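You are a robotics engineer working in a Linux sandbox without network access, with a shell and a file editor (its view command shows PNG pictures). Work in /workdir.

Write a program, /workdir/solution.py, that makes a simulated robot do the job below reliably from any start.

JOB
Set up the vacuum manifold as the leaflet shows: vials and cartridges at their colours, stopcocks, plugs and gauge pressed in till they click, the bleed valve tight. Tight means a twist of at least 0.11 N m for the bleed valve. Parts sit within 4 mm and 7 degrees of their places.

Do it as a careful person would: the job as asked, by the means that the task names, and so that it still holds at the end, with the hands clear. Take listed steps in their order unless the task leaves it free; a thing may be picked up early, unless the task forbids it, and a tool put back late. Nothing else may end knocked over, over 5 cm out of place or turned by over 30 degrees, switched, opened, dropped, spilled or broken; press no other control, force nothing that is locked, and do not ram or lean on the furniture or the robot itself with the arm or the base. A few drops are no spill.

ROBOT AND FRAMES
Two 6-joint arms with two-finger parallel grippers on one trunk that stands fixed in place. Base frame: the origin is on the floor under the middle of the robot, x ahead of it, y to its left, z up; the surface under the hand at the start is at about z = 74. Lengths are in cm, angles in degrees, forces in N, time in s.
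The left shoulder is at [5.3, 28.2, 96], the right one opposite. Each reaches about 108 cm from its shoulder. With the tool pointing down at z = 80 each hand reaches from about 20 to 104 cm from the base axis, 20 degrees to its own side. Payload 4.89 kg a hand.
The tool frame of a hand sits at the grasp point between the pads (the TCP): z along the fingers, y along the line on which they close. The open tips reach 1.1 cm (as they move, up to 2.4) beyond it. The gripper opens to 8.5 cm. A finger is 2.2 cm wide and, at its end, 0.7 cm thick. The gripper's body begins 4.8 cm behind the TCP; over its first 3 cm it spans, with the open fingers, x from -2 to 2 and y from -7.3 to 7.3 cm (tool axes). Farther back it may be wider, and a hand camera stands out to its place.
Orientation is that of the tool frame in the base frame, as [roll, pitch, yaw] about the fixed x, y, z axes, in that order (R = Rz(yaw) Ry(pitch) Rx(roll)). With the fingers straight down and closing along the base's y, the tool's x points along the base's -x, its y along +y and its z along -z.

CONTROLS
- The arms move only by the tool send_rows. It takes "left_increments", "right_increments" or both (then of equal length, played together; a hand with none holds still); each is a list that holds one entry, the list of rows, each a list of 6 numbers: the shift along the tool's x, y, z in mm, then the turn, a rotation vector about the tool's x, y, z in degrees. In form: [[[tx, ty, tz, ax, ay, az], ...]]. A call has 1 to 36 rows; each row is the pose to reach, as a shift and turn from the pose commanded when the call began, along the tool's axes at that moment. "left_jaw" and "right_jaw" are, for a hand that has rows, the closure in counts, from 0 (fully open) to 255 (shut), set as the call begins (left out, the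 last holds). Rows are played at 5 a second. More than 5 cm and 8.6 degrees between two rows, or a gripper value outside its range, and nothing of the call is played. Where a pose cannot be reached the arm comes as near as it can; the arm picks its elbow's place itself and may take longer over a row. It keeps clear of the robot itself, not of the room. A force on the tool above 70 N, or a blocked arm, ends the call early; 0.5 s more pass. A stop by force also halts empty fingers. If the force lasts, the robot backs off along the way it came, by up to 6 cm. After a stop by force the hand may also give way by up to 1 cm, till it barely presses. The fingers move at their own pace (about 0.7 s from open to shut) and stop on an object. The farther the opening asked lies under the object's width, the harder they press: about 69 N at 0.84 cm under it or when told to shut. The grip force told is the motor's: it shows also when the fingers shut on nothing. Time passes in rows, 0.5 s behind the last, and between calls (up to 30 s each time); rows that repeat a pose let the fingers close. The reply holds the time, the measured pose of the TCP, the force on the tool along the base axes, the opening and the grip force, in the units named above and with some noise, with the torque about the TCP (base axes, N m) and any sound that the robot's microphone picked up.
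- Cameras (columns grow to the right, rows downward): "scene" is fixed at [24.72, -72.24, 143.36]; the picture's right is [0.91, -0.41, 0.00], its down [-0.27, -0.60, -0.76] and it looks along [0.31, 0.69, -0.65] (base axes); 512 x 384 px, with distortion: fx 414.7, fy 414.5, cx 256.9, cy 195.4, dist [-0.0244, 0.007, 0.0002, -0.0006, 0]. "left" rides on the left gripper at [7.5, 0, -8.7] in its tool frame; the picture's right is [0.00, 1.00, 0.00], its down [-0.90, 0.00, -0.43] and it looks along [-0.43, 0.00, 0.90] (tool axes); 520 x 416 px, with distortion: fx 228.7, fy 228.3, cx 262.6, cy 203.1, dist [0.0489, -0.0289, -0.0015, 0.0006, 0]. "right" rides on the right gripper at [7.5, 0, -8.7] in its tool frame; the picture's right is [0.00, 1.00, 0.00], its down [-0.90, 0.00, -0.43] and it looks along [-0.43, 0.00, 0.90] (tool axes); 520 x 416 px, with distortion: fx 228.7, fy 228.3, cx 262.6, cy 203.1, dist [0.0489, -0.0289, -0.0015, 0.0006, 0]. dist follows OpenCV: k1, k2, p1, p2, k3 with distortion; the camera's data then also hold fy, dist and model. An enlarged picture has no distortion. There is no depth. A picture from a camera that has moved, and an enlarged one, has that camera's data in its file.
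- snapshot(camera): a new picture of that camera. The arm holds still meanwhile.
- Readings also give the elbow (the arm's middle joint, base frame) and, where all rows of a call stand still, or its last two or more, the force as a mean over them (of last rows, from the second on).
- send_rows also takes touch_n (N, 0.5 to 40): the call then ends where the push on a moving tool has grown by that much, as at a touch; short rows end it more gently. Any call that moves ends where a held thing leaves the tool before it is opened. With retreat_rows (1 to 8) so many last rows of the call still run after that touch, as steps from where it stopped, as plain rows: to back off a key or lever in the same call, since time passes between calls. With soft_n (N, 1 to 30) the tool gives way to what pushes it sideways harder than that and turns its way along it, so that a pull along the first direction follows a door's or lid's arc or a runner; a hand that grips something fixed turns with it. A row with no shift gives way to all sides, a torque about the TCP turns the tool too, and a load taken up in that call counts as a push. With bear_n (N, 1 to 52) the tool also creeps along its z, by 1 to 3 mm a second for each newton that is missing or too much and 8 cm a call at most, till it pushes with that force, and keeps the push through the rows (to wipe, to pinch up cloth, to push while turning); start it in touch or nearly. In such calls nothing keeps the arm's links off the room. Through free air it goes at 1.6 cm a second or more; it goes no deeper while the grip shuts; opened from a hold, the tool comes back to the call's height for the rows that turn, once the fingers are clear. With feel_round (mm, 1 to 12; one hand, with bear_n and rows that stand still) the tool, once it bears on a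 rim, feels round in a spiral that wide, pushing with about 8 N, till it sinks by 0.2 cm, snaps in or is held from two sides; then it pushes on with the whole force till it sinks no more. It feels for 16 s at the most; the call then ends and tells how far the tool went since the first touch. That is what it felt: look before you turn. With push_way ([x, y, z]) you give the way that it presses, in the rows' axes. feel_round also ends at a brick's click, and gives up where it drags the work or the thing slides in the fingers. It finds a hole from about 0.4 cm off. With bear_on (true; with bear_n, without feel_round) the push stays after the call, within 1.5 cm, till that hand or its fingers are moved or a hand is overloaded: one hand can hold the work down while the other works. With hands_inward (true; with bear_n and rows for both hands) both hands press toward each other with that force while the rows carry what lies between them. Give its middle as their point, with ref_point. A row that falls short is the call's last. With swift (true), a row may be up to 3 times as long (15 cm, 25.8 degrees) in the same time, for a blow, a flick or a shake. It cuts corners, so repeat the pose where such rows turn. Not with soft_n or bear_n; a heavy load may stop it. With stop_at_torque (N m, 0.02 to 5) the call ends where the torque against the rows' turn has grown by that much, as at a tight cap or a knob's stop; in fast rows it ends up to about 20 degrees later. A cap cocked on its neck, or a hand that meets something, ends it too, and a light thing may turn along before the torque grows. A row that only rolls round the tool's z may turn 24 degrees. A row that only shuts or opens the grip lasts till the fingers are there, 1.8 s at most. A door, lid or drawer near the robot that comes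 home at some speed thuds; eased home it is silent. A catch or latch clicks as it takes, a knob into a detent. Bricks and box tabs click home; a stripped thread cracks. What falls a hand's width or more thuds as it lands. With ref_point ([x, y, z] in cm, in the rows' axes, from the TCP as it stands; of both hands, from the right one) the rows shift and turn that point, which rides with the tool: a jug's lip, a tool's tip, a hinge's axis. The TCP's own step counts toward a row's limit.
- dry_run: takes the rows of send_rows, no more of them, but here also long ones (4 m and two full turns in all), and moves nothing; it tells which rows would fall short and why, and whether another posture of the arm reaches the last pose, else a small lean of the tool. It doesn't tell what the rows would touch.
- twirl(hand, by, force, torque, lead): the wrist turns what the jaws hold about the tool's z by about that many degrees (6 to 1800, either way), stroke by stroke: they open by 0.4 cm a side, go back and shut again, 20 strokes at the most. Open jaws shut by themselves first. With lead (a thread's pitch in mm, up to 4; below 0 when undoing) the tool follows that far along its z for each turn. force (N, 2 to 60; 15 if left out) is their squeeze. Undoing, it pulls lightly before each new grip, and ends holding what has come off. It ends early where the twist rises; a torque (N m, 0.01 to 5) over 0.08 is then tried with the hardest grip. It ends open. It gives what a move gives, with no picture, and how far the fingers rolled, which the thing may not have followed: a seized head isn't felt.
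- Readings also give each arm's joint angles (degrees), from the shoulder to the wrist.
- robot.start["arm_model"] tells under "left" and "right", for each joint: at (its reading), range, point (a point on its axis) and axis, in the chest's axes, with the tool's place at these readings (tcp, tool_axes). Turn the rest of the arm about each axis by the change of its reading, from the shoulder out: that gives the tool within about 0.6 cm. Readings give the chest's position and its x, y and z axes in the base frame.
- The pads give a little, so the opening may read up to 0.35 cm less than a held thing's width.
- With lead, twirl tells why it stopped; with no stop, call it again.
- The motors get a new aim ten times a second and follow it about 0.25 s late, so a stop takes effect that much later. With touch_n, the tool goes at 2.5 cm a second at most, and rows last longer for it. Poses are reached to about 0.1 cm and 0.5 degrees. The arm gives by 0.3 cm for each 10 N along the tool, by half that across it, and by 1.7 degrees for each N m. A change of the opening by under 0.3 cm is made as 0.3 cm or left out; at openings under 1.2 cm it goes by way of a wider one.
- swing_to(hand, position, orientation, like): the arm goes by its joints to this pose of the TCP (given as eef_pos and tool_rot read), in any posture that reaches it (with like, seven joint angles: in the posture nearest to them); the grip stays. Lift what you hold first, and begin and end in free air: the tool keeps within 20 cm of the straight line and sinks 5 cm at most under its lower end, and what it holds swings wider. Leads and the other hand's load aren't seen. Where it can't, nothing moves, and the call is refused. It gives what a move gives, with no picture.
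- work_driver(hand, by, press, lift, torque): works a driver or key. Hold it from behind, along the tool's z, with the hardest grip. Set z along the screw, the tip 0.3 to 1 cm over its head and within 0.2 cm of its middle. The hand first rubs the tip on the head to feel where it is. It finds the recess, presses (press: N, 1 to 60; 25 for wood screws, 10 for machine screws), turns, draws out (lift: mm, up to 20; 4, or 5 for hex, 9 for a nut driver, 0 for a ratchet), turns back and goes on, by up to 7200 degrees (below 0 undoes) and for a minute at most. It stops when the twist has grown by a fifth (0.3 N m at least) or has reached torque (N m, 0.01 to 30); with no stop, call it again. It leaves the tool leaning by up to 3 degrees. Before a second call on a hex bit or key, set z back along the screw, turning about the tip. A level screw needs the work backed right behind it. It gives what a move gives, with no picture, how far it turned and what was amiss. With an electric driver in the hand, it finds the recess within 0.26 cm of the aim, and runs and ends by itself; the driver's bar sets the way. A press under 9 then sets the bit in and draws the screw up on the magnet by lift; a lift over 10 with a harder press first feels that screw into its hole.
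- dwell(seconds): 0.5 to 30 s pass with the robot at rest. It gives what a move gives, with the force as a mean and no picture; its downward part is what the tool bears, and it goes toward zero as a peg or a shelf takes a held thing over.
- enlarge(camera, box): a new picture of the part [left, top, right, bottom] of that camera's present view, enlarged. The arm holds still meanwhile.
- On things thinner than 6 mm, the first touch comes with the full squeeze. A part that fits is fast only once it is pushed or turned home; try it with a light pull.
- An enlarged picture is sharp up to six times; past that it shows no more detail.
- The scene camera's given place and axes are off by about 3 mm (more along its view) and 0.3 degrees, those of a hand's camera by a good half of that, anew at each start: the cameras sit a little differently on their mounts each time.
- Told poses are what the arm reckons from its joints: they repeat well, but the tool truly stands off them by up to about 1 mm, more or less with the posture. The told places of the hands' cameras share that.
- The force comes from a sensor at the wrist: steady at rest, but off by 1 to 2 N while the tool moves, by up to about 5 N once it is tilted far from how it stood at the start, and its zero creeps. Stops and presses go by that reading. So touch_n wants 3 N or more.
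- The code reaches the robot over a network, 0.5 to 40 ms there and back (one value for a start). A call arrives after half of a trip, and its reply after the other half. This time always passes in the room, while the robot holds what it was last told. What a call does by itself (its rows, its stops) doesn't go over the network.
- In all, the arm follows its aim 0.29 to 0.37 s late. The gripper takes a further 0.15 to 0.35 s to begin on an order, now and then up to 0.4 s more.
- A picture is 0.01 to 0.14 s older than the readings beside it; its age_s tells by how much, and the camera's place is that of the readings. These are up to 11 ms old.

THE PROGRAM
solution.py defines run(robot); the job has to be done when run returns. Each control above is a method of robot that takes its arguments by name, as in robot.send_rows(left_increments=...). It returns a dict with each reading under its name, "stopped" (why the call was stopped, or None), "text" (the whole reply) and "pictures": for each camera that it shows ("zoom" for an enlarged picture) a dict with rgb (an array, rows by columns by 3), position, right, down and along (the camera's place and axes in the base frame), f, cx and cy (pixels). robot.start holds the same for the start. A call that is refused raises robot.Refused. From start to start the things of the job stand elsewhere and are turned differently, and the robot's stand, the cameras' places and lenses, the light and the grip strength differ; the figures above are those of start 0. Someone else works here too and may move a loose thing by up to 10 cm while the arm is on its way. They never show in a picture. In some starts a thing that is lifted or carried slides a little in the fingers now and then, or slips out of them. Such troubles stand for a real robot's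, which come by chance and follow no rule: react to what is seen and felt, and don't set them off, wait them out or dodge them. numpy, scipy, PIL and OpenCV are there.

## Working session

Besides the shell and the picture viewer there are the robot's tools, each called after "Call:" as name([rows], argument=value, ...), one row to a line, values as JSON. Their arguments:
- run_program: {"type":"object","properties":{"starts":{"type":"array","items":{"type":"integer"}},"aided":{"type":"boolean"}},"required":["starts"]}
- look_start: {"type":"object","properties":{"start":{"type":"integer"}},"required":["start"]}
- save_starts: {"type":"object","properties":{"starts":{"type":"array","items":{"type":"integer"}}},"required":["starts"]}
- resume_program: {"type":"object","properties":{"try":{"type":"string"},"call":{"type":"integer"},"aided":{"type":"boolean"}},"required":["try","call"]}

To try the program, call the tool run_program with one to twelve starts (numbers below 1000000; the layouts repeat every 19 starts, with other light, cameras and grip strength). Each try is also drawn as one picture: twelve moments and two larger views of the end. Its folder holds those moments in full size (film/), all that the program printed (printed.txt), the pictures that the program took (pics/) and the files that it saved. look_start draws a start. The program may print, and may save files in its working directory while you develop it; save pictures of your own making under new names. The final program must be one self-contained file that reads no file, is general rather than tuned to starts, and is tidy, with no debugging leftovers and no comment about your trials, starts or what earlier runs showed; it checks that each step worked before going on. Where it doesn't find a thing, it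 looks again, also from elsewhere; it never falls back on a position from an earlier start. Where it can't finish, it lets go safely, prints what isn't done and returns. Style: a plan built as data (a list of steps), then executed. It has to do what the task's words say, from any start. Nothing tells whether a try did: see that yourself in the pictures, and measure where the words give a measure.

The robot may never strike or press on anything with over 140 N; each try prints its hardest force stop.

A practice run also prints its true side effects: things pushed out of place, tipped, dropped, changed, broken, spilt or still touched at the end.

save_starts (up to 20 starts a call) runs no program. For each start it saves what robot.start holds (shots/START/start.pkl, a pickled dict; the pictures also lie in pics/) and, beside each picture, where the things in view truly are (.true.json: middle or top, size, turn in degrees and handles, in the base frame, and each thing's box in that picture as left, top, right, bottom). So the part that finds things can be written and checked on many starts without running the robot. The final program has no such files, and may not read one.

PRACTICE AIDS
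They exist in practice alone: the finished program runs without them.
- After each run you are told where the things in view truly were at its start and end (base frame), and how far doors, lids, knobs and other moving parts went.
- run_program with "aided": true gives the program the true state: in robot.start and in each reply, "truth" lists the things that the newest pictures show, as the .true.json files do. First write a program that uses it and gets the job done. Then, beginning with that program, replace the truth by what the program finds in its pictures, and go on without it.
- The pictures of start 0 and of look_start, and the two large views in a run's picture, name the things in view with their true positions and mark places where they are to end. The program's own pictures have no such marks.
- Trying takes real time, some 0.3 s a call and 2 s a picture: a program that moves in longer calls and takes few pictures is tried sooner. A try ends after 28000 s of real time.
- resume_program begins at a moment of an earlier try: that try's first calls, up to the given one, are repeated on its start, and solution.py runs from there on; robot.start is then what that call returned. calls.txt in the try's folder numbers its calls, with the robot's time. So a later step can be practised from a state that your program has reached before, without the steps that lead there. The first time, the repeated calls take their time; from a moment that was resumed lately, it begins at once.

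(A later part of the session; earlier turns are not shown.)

Call:
run_program(starts=[100,101,102,103,104,105])

```text
start 100: the program ran to its end; ended at 3239 s after 1575 calls; force stops 1, the hardest at 78 N; side effects: none; picture: runs/024_start100/film.png
truly, at the start (base frame, cm): vial carrier middle [45.7, 40.3, 78.3], turned -103.0 degrees; manifold lid middle [46.6, -6.8, 76.2], turned -101.0 degrees; red-banded vial middle [55.8, 27.8, 78.2], turned -90.0 degrees; red-banded cartridge middle [73.2, 35.6, 77.7], turned -22.0 degrees; yellow-banded vial middle [55.8, 36.6, 78.2], turned -90.0 degrees; yellow-banded cartridge middle [72.1, 14.6, 77.7], turned 14.0 degrees; green-banded vial middle [55.8, 23.4, 78.2], turned -90.0 degrees; green-banded cartridge middle [78.0, 42.9, 77.7], turned -151.0 degrees; blue-banded vial middle [55.8, 32.2, 78.2], turned -90.0 degrees; blue-banded cartridge middle [61.1, 27.5, 77.7], turned -177.0 degrees; luer stopcock middle [55.8, -17.9, 74.6], turned 59.0 degrees; luer stopcock middle [52.4, -31.9, 74.6], turned 175.0 degrees; luer stopcock middle [61.6, -34.1, 74.6], turned -9.0 degrees; luer stopcock middle [53.6, -36.3, 74.9], turned 125.0 degrees; blanking plug middle [50.5, -26.8, 74.7], turned -32.0 degrees; blanking plug middle [46.3, -34.3, 74.7], turned 160.0 degrees
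truly, at the end (base frame, cm): vial carrier middle [60.3, 2.4, 79.3], turned -90.0 degrees; manifold lid middle [39.4, -0.6, 76.2], turned -13.0 degrees; red-banded vial middle [60.2, 8.8, 79.2], turned -135.0 degrees; red-banded cartridge middle [73.2, 35.6, 77.7], turned -22.0 degrees; yellow-banded vial middle [60.2, 5.6, 79.2], turned -150.0 degrees; yellow-banded cartridge middle [72.1, 14.6, 77.7], turned 14.0 degrees; green-banded vial middle [60.2, -0.8, 79.2], turned -105.0 degrees; green-banded cartridge middle [78.0, 42.9, 77.7], turned -151.0 degrees; blue-banded vial middle [60.2, -4.0, 79.2], turned -120.0 degrees; blue-banded cartridge middle [61.1, 27.5, 77.7], turned -177.0 degrees; vacuum gauge middle [63.1, -14.2, 79.8], turned -15.0 degrees; bleed valve middle [57.5, -14.2, 79.7], turned -114.0 degrees; stopcock stand middle [56.8, -31.0, 75.5], turned -90.0 degrees; vial stand middle [55.8, 30.0, 75.8], turned -90.0 degrees; plug stand middle [46.3, -27.0, 75.0], turned -90.0 degrees
Step: bleed valve
Step: gauge
  the gauge slipped out of the fingers
Step: carrier
Step: blue vial
Step: green vial
Step: yellow vial
Step: red vial
Step: lid
Step: right plug
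Step: left plug
Step: stopcock at blue
Step: stopcock at green
Step: stopcock at yellow
Step: stopcock at red
  the fingers missed the stopcock
  the stopcock has turned in the fingers
  the right arm was stopped short (stopped in row 27 (right hand): the force on the tool passed its limit at 78 N (the readings are from after the stop); the commanded pose is now the measured one)
  no stopcock is found
  no stopcock is found
  no stopcock is found
  no stopcock is found
Not done: stopcock at red, blue cartridge, green cartridge, yellow cartridge, red cartridge

start 101: the program ran to its end; ended at 1718 s after 792 calls; force stops 0; side effects: none; picture: runs/024_start101/film.png
truly, at the start (base frame, cm): vial carrier middle [44.6, 24.4, 78.3], turned -90.0 degrees; manifold lid middle [47.2, -7.8, 76.2], turned -89.0 degrees; red-banded vial middle [54.2, 18.2, 78.2], turned -86.0 degrees; red-banded cartridge middle [81.0, 10.6, 77.7], turned 135.0 degrees; yellow-banded vial middle [53.6, 27.0, 78.2], turned -86.0 degrees; yellow-banded cartridge middle [69.2, -0.1, 77.7], turned -88.0 degrees; green-banded vial middle [54.5, 13.8, 78.2], turned -86.0 degrees; green-banded cartridge middle [73.5, 28.3, 77.7], turned -91.0 degrees; blue-banded vial middle [53.9, 22.6, 78.2], turned -86.0 degrees; blue-banded cartridge middle [74.0, 18.7, 77.7], turned -97.0 degrees; luer stopcock middle [44.3, -25.7, 74.6], turned 174.0 degrees; luer stopcock middle [53.5, -38.9, 74.6], turned -29.0 degrees; luer stopcock middle [57.1, -41.1, 77.2], turned -92.0 degrees; luer stopcock middle [56.9, -45.5, 77.2], turned -92.0 degrees; blanking plug middle [51.0, -29.1, 74.7], turned 60.0 degrees; blanking plug middle [50.0, -40.2, 74.7], turned -27.0 degrees
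truly, at the end (base frame, cm): vial carrier middle [60.3, -7.6, 79.3], turned -90.0 degrees; manifold lid middle [60.2, -7.4, 85.4], turned -90.0 degrees; red-banded vial middle [60.2, -1.3, 79.2], turned -116.0 degrees; red-banded cartridge middle [60.3, -1.0, 90.9], turned 90.0 degrees; yellow-banded vial middle [60.3, -4.5, 79.2], turned -131.0 degrees; yellow-banded cartridge middle [60.3, -4.2, 90.9], turned -73.0 degrees; green-banded vial middle [60.3, -10.8, 79.2], turned -146.0 degrees; green-banded cartridge middle [60.2, -10.6, 90.9], turned -166.0 degrees; blue-banded vial middle [60.3, -14.0, 79.2], turned -56.0 degrees; blue-banded cartridge middle [60.3, -13.8, 90.9], turned -82.0 degrees; luer stopcock middle [60.0, -4.2, 85.9], turned -90.0 degrees; luer stopcock middle [60.0, -1.0, 85.9], turned -90.0 degrees; luer stopcock middle [59.9, -10.6, 85.8], turned -90.0 degrees; luer stopcock middle [59.9, -13.8, 85.9], turned -90.0 degrees; blanking plug middle [60.2, -17.0, 86.1], turned 14.0 degrees; blanking plug middle [60.3, 2.2, 86.0], turned 115.0 degrees
Step: bleed valve
Step: gauge
Step: carrier
Step: blue vial
Step: green vial
Step: yellow vial
Step: red vial
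Step: lid
Step: right plug
Step: left plug
Step: stopcock at blue
Step: stopcock at green
Step: stopcock at yellow
Step: stopcock at red
Check: stopcock at blue
Check: stopcock at green
Check: stopcock at yellow
Check: stopcock at red
Step: blue cartridge
Step: green cartridge
Step: yellow cartridge
Step: red cartridge
Check: blue cartridge
Check: green cartridge
Check: yellow cartridge
Check: red cartridge
The manifold is set up.

start 102: the program ran to its end; ended at 1791 s after 848 calls; force stops 0; side effects: none; picture: runs/024_start102/film.png
truly, at the start (base frame, cm): vial carrier middle [49.7, 25.7, 78.3], turned -90.0 degrees; manifold lid middle [52.9, -8.3, 76.2], turned -74.0 degrees; red-banded vial middle [58.8, 24.3, 78.2], turned -101.0 degrees; red-banded cartridge middle [87.6, 27.6, 77.7], turned -122.0 degrees; yellow-banded vial middle [60.5, 32.9, 78.2], turned -101.0 degrees; yellow-banded cartridge middle [78.9, 15.4, 77.7], turned -136.0 degrees; green-banded vial middle [58.0, 20.0, 78.2], turned -101.0 degrees; green-banded cartridge middle [83.6, 40.9, 77.7], turned 107.0 degrees; blue-banded vial middle [59.6, 28.6, 78.2], turned -101.0 degrees; blue-banded cartridge middle [72.7, 12.5, 77.7], turned -43.0 degrees; luer stopcock middle [65.6, -23.0, 74.6], turned -93.0 degrees; luer stopcock middle [59.2, -31.3, 75.1], turned -131.0 degrees; luer stopcock middle [54.5, -43.8, 74.6], turned -148.0 degrees; luer stopcock middle [66.8, -45.3, 74.6], turned 50.0 degrees; blanking plug middle [50.6, -24.0, 74.7], turned -60.0 degrees; blanking plug middle [56.3, -32.3, 74.7], turned -169.0 degrees
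truly, at the end (base frame, cm): vial carrier middle [65.3, -2.5, 79.3], turned -90.0 degrees; manifold lid middle [65.4, -2.4, 85.4], turned -90.0 degrees; red-banded vial middle [65.2, 3.9, 79.2], turned -145.0 degrees; red-banded cartridge middle [65.4, 4.0, 91.0], turned -167.0 degrees; yellow-banded vial middle [65.3, 0.7, 79.2], turned -146.0 degrees; yellow-banded cartridge middle [65.4, 0.8, 91.0], turned -121.0 degrees; green-banded vial middle [65.4, -5.7, 79.2], turned -100.0 degrees; green-banded cartridge middle [65.4, -5.6, 90.9], turned 16.0 degrees; blue-banded vial middle [65.3, -8.9, 79.2], turned -130.0 degrees; blue-banded cartridge middle [65.4, -8.8, 91.0], turned -44.0 degrees; luer stopcock middle [65.1, 4.0, 86.0], turned -91.0 degrees; luer stopcock middle [65.1, 0.8, 85.9], turned -89.0 degrees; luer stopcock middle [65.1, -8.8, 85.9], turned -90.0 degrees; luer stopcock middle [65.1, -5.6, 85.9], turned -90.0 degrees; blanking plug middle [65.4, -12.0, 86.0], turned -47.0 degrees; blanking plug middle [65.4, 7.2, 86.0], turned -96.0 degrees
Step: bleed valve
Step: gauge
Step: carrier
Step: blue vial
Step: green vial
Step: yellow vial
Step: red vial
Step: lid
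Step: right plug
Step: left plug
Step: stopcock at blue
Step: stopcock at green
Step: stopcock at yellow
Step: stopcock at red
Check: stopcock at blue
Check: stopcock at green
Check: stopcock at yellow
Check: stopcock at red
Step: blue cartridge
Step: green cartridge
Step: yellow cartridge
Step: red cartridge
Check: blue cartridge
Check: green cartridge
Check: yellow cartridge
Check: red cartridge
The manifold is set up.

start 103: the program ran to its end; ended at 1638 s after 812 calls; force stops 0; side effects: none; picture: runs/024_start103/film.png
truly, at the start (base frame, cm): vial carrier middle [55.1, 30.6, 78.3], turned -92.0 degrees; manifold lid middle [58.1, 3.7, 76.2], turned 78.0 degrees; red-banded vial middle [66.0, 25.9, 78.2], turned -97.0 degrees; red-banded cartridge middle [89.1, 33.9, 77.7], turned -177.0 degrees; yellow-banded vial middle [67.2, 34.6, 78.2], turned -97.0 degrees; yellow-banded cartridge middle [82.0, 12.3, 77.7], turned 82.0 degrees; green-banded vial middle [65.4, 21.6, 78.2], turned -97.0 degrees; green-banded cartridge middle [77.4, 45.1, 77.7], turned -171.0 degrees; blue-banded vial middle [66.6, 30.3, 78.2], turned -97.0 degrees; blue-banded cartridge middle [76.8, 27.8, 78.5], turned -90.0 degrees; luer stopcock middle [63.1, -18.5, 74.6], turned -137.0 degrees; luer stopcock middle [63.0, -23.1, 74.6], turned 49.0 degrees; luer stopcock middle [68.1, -34.7, 77.2], turned -97.0 degrees; luer stopcock middle [65.9, -41.8, 77.2], turned 157.0 degrees; blanking plug middle [52.6, -12.3, 74.7], turned -19.0 degrees; blanking plug middle [53.9, -18.0, 74.7], turned -91.0 degrees
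truly, at the end (base frame, cm): vial carrier middle [70.3, 2.5, 79.3], turned -90.0 degrees; manifold lid middle [70.3, 2.5, 85.4], turned 90.0 degrees; red-banded vial middle [70.3, 8.9, 79.2], turned -53.0 degrees; red-banded cartridge middle [70.3, 8.8, 90.9], turned 124.0 degrees; yellow-banded vial middle [70.3, 5.7, 79.2], turned -143.0 degrees; yellow-banded cartridge middle [70.4, 5.7, 90.9], turned 102.0 degrees; green-banded vial middle [70.3, -0.7, 79.2], turned 143.0 degrees; green-banded cartridge middle [70.4, -0.7, 90.9], turned 114.0 degrees; blue-banded vial middle [70.2, -3.9, 79.2], turned -126.0 degrees; blue-banded cartridge middle [70.4, -3.9, 90.9], turned -89.0 degrees; luer stopcock middle [70.0, 5.7, 85.9], turned -91.0 degrees; luer stopcock middle [70.0, 8.9, 85.9], turned -89.0 degrees; luer stopcock middle [70.1, -3.9, 85.9], turned -90.0 degrees; luer stopcock middle [70.1, -0.7, 85.9], turned -88.0 degrees; blanking plug middle [70.4, -7.1, 86.0], turned -109.0 degrees; blanking plug middle [70.3, 12.1, 86.0], turned -178.0 degrees
Step: bleed valve
Step: gauge
Step: carrier
Step: blue vial
Step: green vial
Step: yellow vial
Step: red vial
Step: lid
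  the lid slipped out of the fingers
Step: right plug
  the fingers missed the plug
Step: left plug
Step: stopcock at blue
Step: stopcock at green
Step: stopcock at yellow
Step: stopcock at red
Check: stopcock at blue
Check: stopcock at green
Check: stopcock at yellow
Check: stopcock at red
Step: blue cartridge
Step: green cartridge
Step: yellow cartridge
Step: red cartridge
Check: blue cartridge
Check: green cartridge
Check: yellow cartridge
Check: red cartridge
The manifold is set up.

start 104: the program ran to its end; ended at 1840 s after 922 calls; force stops 0; side effects: none; picture: runs/024_start104/film.png
truly, at the start (base frame, cm): vial carrier middle [39.5, 28.5, 78.3], turned -93.0 degrees; manifold lid middle [43.3, -7.8, 76.2], turned 94.0 degrees; red-banded vial middle [50.5, 24.6, 78.2], turned -77.0 degrees; red-banded cartridge middle [68.7, 16.8, 77.7], turned -105.0 degrees; yellow-banded vial middle [48.6, 33.1, 78.2], turned -77.0 degrees; yellow-banded cartridge middle [64.8, 5.1, 77.7], turned 30.0 degrees; green-banded vial middle [51.5, 20.3, 78.2], turned -77.0 degrees; green-banded cartridge middle [66.9, 42.1, 77.7], turned -84.0 degrees; blue-banded vial middle [49.5, 28.8, 78.2], turned -77.0 degrees; blue-banded cartridge middle [72.1, 12.7, 77.7], turned -108.0 degrees; luer stopcock middle [47.2, -29.3, 74.6], turned -171.0 degrees; luer stopcock middle [49.1, -33.5, 75.1], turned -133.0 degrees; luer stopcock middle [51.5, -38.2, 77.2], turned -90.0 degrees; luer stopcock middle [42.7, -45.8, 74.6], turned -179.0 degrees; blanking plug middle [34.0, -29.0, 74.7], turned -123.0 degrees; blanking plug middle [36.0, -35.4, 74.7], turned -129.0 degrees
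truly, at the end (base frame, cm): vial carrier middle [55.3, -2.4, 79.3], turned -91.0 degrees; manifold lid middle [55.3, -2.4, 85.4], turned 90.0 degrees; red-banded vial middle [55.3, 4.1, 79.2], turned -122.0 degrees; red-banded cartridge middle [55.4, 4.0, 90.9], turned -165.0 degrees; yellow-banded vial middle [55.4, 0.7, 79.2], turned -126.0 degrees; yellow-banded cartridge middle [55.3, 0.8, 90.9], turned 44.0 degrees; green-banded vial middle [55.2, -5.5, 79.2], turned -153.0 degrees; green-banded cartridge middle [55.3, -5.6, 90.9], turned -175.0 degrees; blue-banded vial middle [55.2, -8.8, 79.2], turned -63.0 degrees; blue-banded cartridge middle [55.3, -8.8, 90.9], turned -93.0 degrees; luer stopcock middle [55.0, 0.8, 85.9], turned -89.0 degrees; luer stopcock middle [55.1, 4.0, 85.9], turned -89.0 degrees; luer stopcock middle [55.0, -8.8, 85.9], turned -91.0 degrees; luer stopcock middle [55.0, -5.6, 85.9], turned -90.0 degrees; blanking plug middle [55.4, 7.2, 86.1], turned -41.0 degrees; blanking plug middle [55.3, -12.0, 86.0], turned -12.0 degrees
Step: bleed valve
Step: gauge
Step: carrier
Step: blue vial
Step: green vial
Step: yellow vial
  the yellow vial slipped out of the fingers
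Step: red vial
Step: lid
Step: right plug
Step: left plug
Step: stopcock at blue
Step: stopcock at green
Step: stopcock at yellow
Step: stopcock at red
Check: stopcock at blue
Check: stopcock at green
Check: stopcock at yellow
Check: stopcock at red
Step: blue cartridge
Step: green cartridge
Step: yellow cartridge
Step: red cartridge
Check: blue cartridge
Check: green cartridge
Check: yellow cartridge
Check: red cartridge
The manifold is set up.

start 105: the program ran to its end; ended at 1885 s after 884 calls; force stops 0; side effects: none; picture: runs/024_start105/film.png
truly, at the start (base frame, cm): vial carrier middle [40.6, 29.8, 78.3], turned -91.0 degrees; manifold lid middle [42.1, -5.9, 76.2], turned 80.0 degrees; red-banded vial middle [50.7, 25.8, 78.2], turned -94.0 degrees; red-banded cartridge middle [61.9, 28.3, 78.5], turned -90.0 degrees; yellow-banded vial middle [51.3, 34.6, 78.2], turned -94.0 degrees; yellow-banded cartridge middle [67.4, 3.8, 77.7], turned -145.0 degrees; green-banded vial middle [50.4, 21.5, 78.2], turned -94.0 degrees; green-banded cartridge middle [68.8, 20.5, 77.7], turned -32.0 degrees; blue-banded vial middle [51.0, 30.2, 78.2], turned -94.0 degrees; blue-banded cartridge middle [65.5, 12.8, 77.7], turned 31.0 degrees; luer stopcock middle [53.9, -23.9, 74.6], turned -114.0 degrees; luer stopcock middle [54.9, -36.3, 74.8], turned -32.0 degrees; luer stopcock middle [51.5, -38.2, 77.2], turned -90.0 degrees; luer stopcock middle [58.8, -46.3, 74.6], turned -153.0 degrees; blanking plug middle [42.4, -40.6, 74.7], turned 112.0 degrees; blanking plug middle [35.3, -39.6, 74.7], turned 96.0 degrees
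truly, at the end (base frame, cm): vial carrier middle [55.3, -2.6, 79.3], turned -90.0 degrees; manifold lid middle [55.2, -2.6, 85.4], turned 90.0 degrees; red-banded vial middle [55.2, 3.7, 79.2], turned 176.0 degrees; red-banded cartridge middle [55.3, 3.9, 90.9], turned -165.0 degrees; yellow-banded vial middle [55.3, 0.5, 79.2], turned -153.0 degrees; yellow-banded cartridge middle [55.2, 0.6, 91.0], turned -130.0 degrees; green-banded vial middle [55.2, -5.9, 79.2], turned -139.0 degrees; green-banded cartridge middle [55.2, -5.8, 90.9], turned -92.0 degrees; blue-banded vial middle [55.2, -9.0, 79.2], turned -123.0 degrees; blue-banded cartridge middle [55.2, -9.0, 90.9], turned 46.0 degrees; luer stopcock middle [54.9, -5.8, 85.9], turned -90.0 degrees; luer stopcock middle [54.9, 3.9, 85.9], turned -92.0 degrees; luer stopcock middle [54.9, -9.0, 85.9], turned -88.0 degrees; luer stopcock middle [54.9, 0.6, 85.9], turned -89.0 degrees; blanking plug middle [55.2, 7.0, 86.0], turned -165.0 degrees; blanking plug middle [55.2, -12.2, 86.1], turned 180.0 degrees
Step: bleed valve
Step: gauge
  the gauge is no longer where it was
Step: carrier
  the carrier slipped out of the fingers
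Step: blue vial
Step: green vial
Step: yellow vial
Step: red vial
Step: lid
Step: right plug
Step: left plug
Step: stopcock at blue
Step: stopcock at green
Step: stopcock at yellow
Step: stopcock at red
Check: stopcock at blue
Check: stopcock at green
Check: stopcock at yellow
Check: stopcock at red
Step: blue cartridge
Step: green cartridge
Step: yellow cartridge
Step: red cartridge
Check: blue cartridge
Check: green cartridge
Check: yellow cartridge
Check: red cartridge
The manifold is set up.
```

View /workdir/runs/024_start100/film.png

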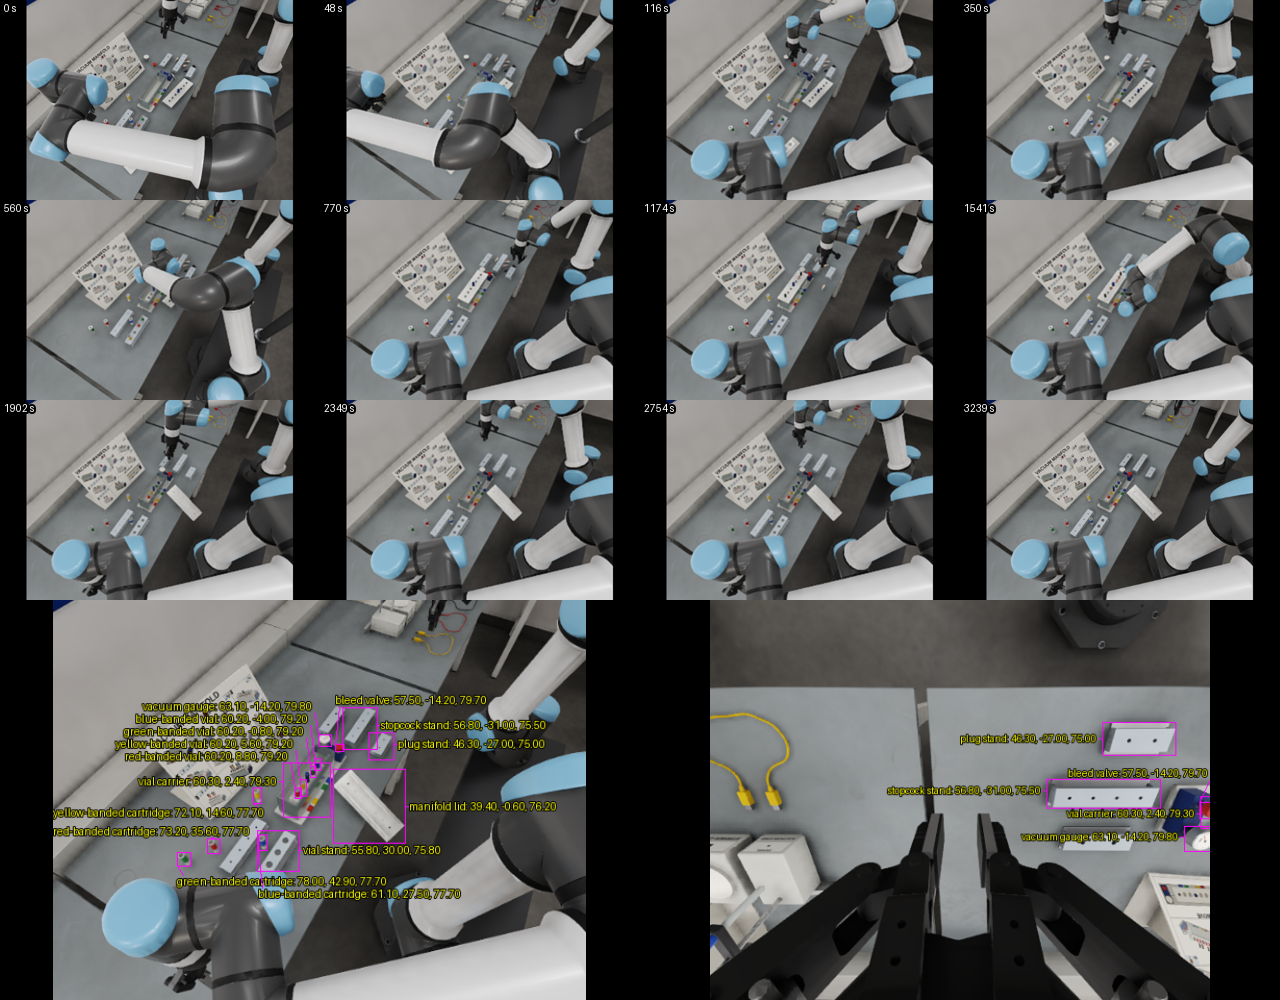

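```bash
cd /workdir && ls runs/024_start100 runs/024_start100/film; ls runs/024_start100/pics | wc -l; grep -n -i "stop\|left the\|thud\|click" runs/024_start100/calls.txt | tail -60 | cut -c1-260
```

```text
runs/024_start100:
calls.txt
film
film.png
pics
printed.txt
solution.py

runs/024_start100/film:
00_0s.png
01_48s.png
02_116s.png
03_350s.png
04_560s.png
05_770s.png
06_1174s.png
07_1541s.png
08_1902s.png
09_2349s.png
10_2754s.png
11_3239s.png
1052
```

```bash
cd /workdir && head -5 runs/024_start100/calls.txt | cut -c1-300; awk '{print}' runs/024_start100/calls.txt | sed -n 700,900p | cut -c1-170; ls runs/024_start100/pics | sed -n 1,6p
```

```text
1 2.7 s send_rows
2 5.9 s send_rows
3 5.9 s enlarge
4 5.9 s enlarge
5 8.1 s send_rows
700 1458.4 s enlarge
701 1459.8 s send_rows
702 1463.1 s send_rows
703 1464.9 s send_rows
704 1466.7 s send_rows
705 1474.4 s send_rows
706 1474.4 s enlarge
707 1475.7 s send_rows
708 1479.4 s send_rows
709 1480.7 s send_rows
710 1481.9 s send_rows
711 1483.1 s send_rows
712 1484.3 s send_rows
713 1486.0 s send_rows
714 1488.0 s send_rows
715 1494.5 s send_rows
716 1495.7 s send_rows
717 1501.0 s send_rows
718 1501.0 s enlarge
719 1503.4 s send_rows
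720 1503.4 s enlarge
721 1505.9 s send_rows
722 1505.9 s enlarge
723 1540.7 s send_rows
724 1540.7 s enlarge
725 1542.2 s send_rows
726 1545.4 s send_rows
727 1547.2 s send_rows
728 1548.9 s send_rows
729 1552.5 s send_rows
730 1557.6 s send_rows
731 1558.8 s send_rows
732 1558.8 s enlarge
733 1561.3 s send_rows
734 1561.3 s enlarge
735 1563.7 s send_rows
736 1563.8 s enlarge
737 1597.0 s send_rows
738 1597.0 s enlarge
739 1599.4 s send_rows
740 1599.4 s enlarge
741 1601.7 s send_rows
742 1601.7 s enlarge
743 1607.8 s send_rows
744 1609.0 s send_rows
745 1609.0 s enlarge
746 1610.5 s send_rows
747 1613.7 s send_rows
748 1615.5 s send_rows
749 1617.3 s send_rows
750 1623.6 s send_rows
751 1623.7 s enlarge
752 1623.7 s enlarge
753 1625.0 s send_rows
754 1628.9 s send_rows
755 1630.1 s send_rows
756 1631.3 s send_rows
757 1632.6 s send_rows
758 1633.8 s send_rows
759 1635.0 s send_rows
760 1636.2 s send_rows
761 1637.5 s send_rows
762 1638.7 s send_rows
763 1639.9 s send_rows
764 1641.1 s send_rows
765 1642.3 s send_rows
766 1643.6 s send_rows
767 1644.8 s send_rows
768 1646.0 s send_rows
769 1648.2 s send_rows
770 1654.6 s send_rows
771 1655.8 s send_rows
772 1657.3 s send_rows
773 1659.3 s send_rows
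774 1662.7 s send_rows
775 1667.8 s send_rows
776 1667.8 s enlarge
777 1670.2 s send_rows
778 1671.5 s send_rows
779 1671.5 s enlarge
780 1673.9 s send_rows
781 1673.9 s enlarge
782 1679.8 s send_rows
783 1679.8 s enlarge
784 1682.3 s send_rows
785 1683.5 s send_rows
786 1683.5 s enlarge
787 1686.0 s send_rows
788 1686.0 s enlarge
789 1689.2 s send_rows
790 1689.2 s enlarge
791 1695.7 s send_rows
792 1695.7 s enlarge
793 1702.9 s send_rows
794 1704.1 s send_rows
795 1704.1 s enlarge
796 1715.9 s send_rows
797 1717.1 s send_rows
798 1717.1 s enlarge
799 1718.9 s send_rows
800 1718.9 s enlarge
801 1721.0 s send_rows
802 1721.0 s enlarge
803 1723.0 s send_rows
804 1723.0 s enlarge
805 1725.9 s send_rows
806 1725.9 s enlarge
807 1728.0 s send_rows
808 1728.0 s enlarge
809 1730.0 s send_rows
810 1730.0 s enlarge
811 1731.9 s send_rows
812 1733.1 s send_rows
813 1733.1 s enlarge
814 1735.7 s send_rows
815 1735.7 s enlarge
816 1737.6 s send_rows
817 1737.6 s enlarge
818 1739.6 s send_rows
819 1739.6 s enlarge
820 1748.1 s send_rows
821 1749.3 s send_rows
822 1751.0 s send_rows
823 1751.0 s enlarge
824 1753.0 s send_rows
825 1753.0 s enlarge
826 1755.1 s send_rows
827 1755.1 s enlarge
828 1757.1 s send_rows
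829 1757.1 s enlarge
830 1759.3 s send_rows
831 1760.6 s send_rows
832 1760.6 s enlarge
833 1762.6 s send_rows
834 1762.6 s enlarge
835 1764.7 s send_rows
836 1764.7 s enlarge
837 1766.5 s send_rows
838 1766.5 s enlarge
839 1768.8 s send_rows
840 1768.8 s enlarge
841 1770.6 s send_rows
842 1770.6 s enlarge
843 1772.7 s send_rows
844 1772.7 s enlarge
845 1780.3 s send_rows
846 1781.5 s send_rows
847 1784.3 s send_rows
848 1784.3 s enlarge
849 1786.4 s send_rows
850 1787.6 s send_rows
851 1787.6 s enlarge
852 1789.5 s send_rows
853 1789.5 s enlarge
854 1791.3 s send_rows
855 1791.3 s enlarge
856 1793.6 s send_rows
857 1793.6 s enlarge
858 1795.4 s send_rows
859 1795.4 s enlarge
860 1797.3 s send_rows
861 1797.3 s enlarge
862 1799.1 s send_rows
863 1799.1 s enlarge
864 1801.4 s send_rows
865 1801.4 s enlarge
866 1803.2 s send_rows
867 1803.2 s enlarge
868 1805.1 s send_rows
869 1805.1 s enlarge
870 1806.9 s send_rows
871 1807.0 s enlarge
872 1815.5 s send_rows
873 1816.7 s send_rows
874 1819.5 s send_rows
875 1820.7 s send_rows
876 1820.8 s enlarge
877 1822.8 s send_rows
878 1822.8 s enlarge
879 1824.6 s send_rows
880 1824.6 s enlarge
881 1826.5 s send_rows
882 1826.5 s enlarge
883 1829.3 s send_rows
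884 1829.3 s enlarge
885 1831.2 s send_rows
886 1831.2 s enlarge
887 1833.0 s send_rows
888 1833.0 s enlarge
889 1834.9 s send_rows
890 1834.9 s enlarge
891 1837.1 s send_rows
892 1837.1 s enlarge
893 1839.0 s send_rows
894 1839.0 s enlarge
895 1840.8 s send_rows
896 1840.8 s enlarge
897 1842.7 s send_rows
898 1842.7 s enlarge
899 1850.3 s send_rows
900 1851.5 s send_rows
000_left.json
000_left.png
000_right.json
000_right.png
000_scene.json
000_scene.png
```

```bash
cd /workdir && wc -l src/*; cat src/i_plan.py
```

```text
   363 src/a_shapes.py
   175 src/b_vision.py
   312 src/c_search.py
   268 src/d_arm.py
   235 src/e_bench.py
   180 src/f_grasp.py
   147 src/g_moves.py
   275 src/h_skills.py
   189 src/i_plan.py
  2144 total


# ---------------------------------------------------------------- the plan

# seat: the part's place on the base; entry: how deep it goes in; turns: those it may have about its axis, with their cost;
# slants: of the fingers to its axis; skill: puts the held part at its place;
# finish: does what is still to do there, or tells that nothing is.
Step = namedtuple("Step", "label part base seat entry turns slants skill finish")


def build_plan(strip):
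    """The leaflet's steps, for the places that the colours have on the strip. A step that comes again is a check."""
    straight, slanted = (0,), [slant for slant in SLANTS if abs(slant) <= 90]
    any_way, lengthwise = dict.fromkeys(ANY_TURN, 0), {0: 0, 180: 0}
    handle_to_strip = {yaw: 0.15 * (yaw != 180) + 0.001 * abs(yaw - 180) for yaw in ANY_TURN}
    colours = sorted(COLOURS, key=strip.get)
    stopcocks = [Step(f"stopcock at {c}", "stopcock", "lid", (0, strip[c], LID_PORT - 2.03), 2.03,
                      handle_to_strip, slanted, press_in, is_home) for c in colours]
    cartridges = [Step(f"{c} cartridge", f"{c} cartridge", "lid", (0, strip[c], LID_PORT + 1.7), 0.97,
                       any_way, slanted, set_down, rests) for c in colours]
    return [
        Step("bleed valve", "valve", "tank", VALVE_PORT - Z * 0.75, 0.75, any_way, slanted, screw_in, is_tight),
        Step("gauge", "gauge", "tank", GAUGE_PORT - Z * 1.35, 1.4, any_way, slanted, press_in, is_home),
        Step("carrier", "carrier", "tank", Z * PLATE_TOP, TANK_TOP - PLATE_TOP, lengthwise, straight, set_down, rests),
        *[Step(f"{c} vial", f"{c} vial", "carrier", (0, strip[c], 0.68), CARRIER_TOP - 0.68,
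               any_way, straight, set_down, rests) for c in colours],
        Step("lid", "lid", "tank", Z * (TANK_TOP - 0.72), 0.72, lengthwise, straight, set_down, rests),
        *[Step(f"{side} plug", "plug", "lid", (0, y, LID_PORT - 1.1), 1.1,
               any_way, slanted, press_in, is_home) for side, y in zip(("right", "left"), END_SLOTS)],
        *stopcocks * 2,
        *cartridges * 2,
    ]


def offsets(part, goal):
    """How far a part is from a goal: aside, above it, tilted, and turned."""
    off = part.pose.p - goal.pose.p
    return np.linalg.norm(off[:2]), off[2], angle(part.axis, Z), abs(wrap(heading(part.pose.R[:, 0]) - heading(goal.pose.R[:, 0])))


def sits_at(step, part, goal):
    """Whether a part rests at its place, or stands in the port there."""
    aside, above, tilt, turned = offsets(part, goal)
    if step.finish is rests:
        return aside < 0.35 and above < 0.35 and tilt < 6 and (part.name not in LARGE or min(turned, 180 - turned) < 3)
    return part.fast or aside < 0.45 and above < step.entry + 0.1 and tilt < 15


def rests(bench, part, goal):
    return True


def is_tight(bench, part, goal):
    if part.fast and offsets(part, goal)[1] < 0.35:
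        return True
    arm = bench.use(part.looked_at_by)
    opening = grip_in_place(bench, arm, part, part.pose)
    part.fast = tighten(arm)
    withdraw(arm, opening)
    confirm(bench, arm, part, goal)
    return False


def is_home(bench, part, goal):
    arm = bench.use(part.looked_at_by)
    if not part.fast:
        part.fast = tamp(bench, arm, part) or offsets(part, goal)[1] < 0.2
    elif part.kind == "stopcock" and offsets(part, goal)[3] > 3.5:
        turn_in_place(bench, arm, part, Pose(goal.pose.R, part.pose.p))
    else:
        return True
    confirm(bench, arm, part, goal)
    return False


def confirm(bench, arm, part, goal):
    """Measures how a part that was let go sits at its goal, and where the lid has got to."""
    part.looked_at_by = None
    views, others = bench.views_of(arm, part.middle, max(part.shape.reach, 7), 2), bench.things(part)
    seated = Pose(swing(part.axis, Z) @ part.pose.R, goal.pose.p)
    fitted = [fit(part.at(pose), views, others, (0.3, 0.3, 0.3, 2, 2, 10)) for pose in (part.pose, seated)]
    if part.name not in LARGE and (part.kind == "stopcock" or max(thing.match for thing in fitted) < 0.6):
        fitted += standing(part.name, goal.pose.p, 0.4 if part.fast else goal.entry, views, others)
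    seen = max(fitted, key=lambda thing: thing.score)
    note("confirm", arm, views[0], part.at(goal.pose), seen)
    if seen.match > 0.45:
        part.pose, part.looked_at_by = seen.pose, arm
    if goal.base.name == "lid":
        bench.refit(arm, [goal.base], views)
    print("     off", seen.pose.p - goal.pose.p, "tilt %.1f yaw %.1f" % offsets(seen, goal)[2:])


def attempt(bench, step):
    """Makes one move toward a step, or tells that the step is done."""
    bench.holes = [(step.part, seat_goals(bench, step)[0].pose.p, step.entry)]
    parts = bench.find(step.part)
    goal = seat_goals(bench, step)[0]
    for part in parts:
        if sits_at(step, part, goal):
            done = step.finish(bench, part, goal)
            if done:
                bench.settle(part, step.label)
            return done
    pick = plan_move(bench, step, parts)
    arm, goal = bench.use(pick.arm), pick.goal
    if goal.base and goal.base.looked_at_by is not arm:
        before = goal.base.pose
        bench.measure(arm, goal.base, goal.pose.p)
        goal = goal._replace(pose=goal.base.pose @ before.inverse() @ goal.pose)
    describe(pick)
    take(bench, pick)
    fast = (step.skill if goal.final else set_down)(bench, arm, goal)
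    part = let_go(bench, arm, pick.release, fast)
    bench.detours = [] if goal.final else [*bench.detours, goal.pose]
    if goal.final:
        confirm(bench, arm, part, goal)
    return False


def carry_back(bench, arm):
    if arm.held:
        arm.follow([arm.pose.moved(Z * 3)], pace=0.5, touch_n=10)
        hover(bench, arm, Goal(bench.taken_from, 1.5))


def put_down(bench, arm):
    if arm.held:
        touch_down(arm, arm.pose.moved(Z * (TABLE - 1 - arm.part.bottom)))
        let_go(bench, arm, min(arm.gap + 0.8, OPEN))


def back_off(bench, arm):
    if arm.held:
        arm.dropped, arm.held = arm.part, None
    if arm.squeeze > 5 and arm.gap > 0.25:
        arm.grip(min(arm.gap + 0.8, OPEN))
    if arm.pose.p[2] < TABLE + 26:
        arm.follow([backed(arm.pose, 3), backed(arm.pose, 3).moved(3 * Z)], pace=0.5, touch_n=15)


def recover(bench):
    """Frees the hands after trouble: what is still held is put back where it came from, and all is to be measured anew."""
    for arm, measure in itertools.product(bench.arms.values(), (carry_back, put_down, back_off)):
        try:
            measure(bench, arm)
        except (Trouble, bench.robot.Refused) as trouble:
            print(f"  {trouble}")
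        if arm.dropped:
            bench.last_seen[arm.dropped.name], arm.dropped = arm.dropped.middle, None
    for thing in bench.things():
        thing.looked_at_by = None


def persist(bench, action, *arguments):
    """Repeats an action till it tells that it is done, and recovers from trouble; tells whether it got done."""
    troubles = 0
    for _ in range(16):
        try:
            if action(bench, *arguments):
                return True
        except (Trouble, bench.robot.Refused) as trouble:
            print(f"  {trouble}")
            recover(bench)
            troubles += 1
            if troubles == 6:
                break
    return False


def clear_away(bench):
    for arm in bench.arms.values():
        bench.park(arm)
    return True


def run(robot):
    bench = Bench(robot)
    if not persist(bench, Bench.survey):
        print("Not done: the manifold isn't found, so nothing is set up.")
        return
    plan = build_plan(bench.strip)
    for step in plan:
        print("Check:" if step.label in bench.placed else "Step:", step.label)
        bench.doubt(step.label)
        if not persist(bench, attempt, step):
            break
    persist(bench, clear_away)
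    left = [label for label in dict.fromkeys(step.label for step in plan) if label not in bench.placed]
    print("Not done: " + ", ".join(left) if left else "The manifold is set up.")
```

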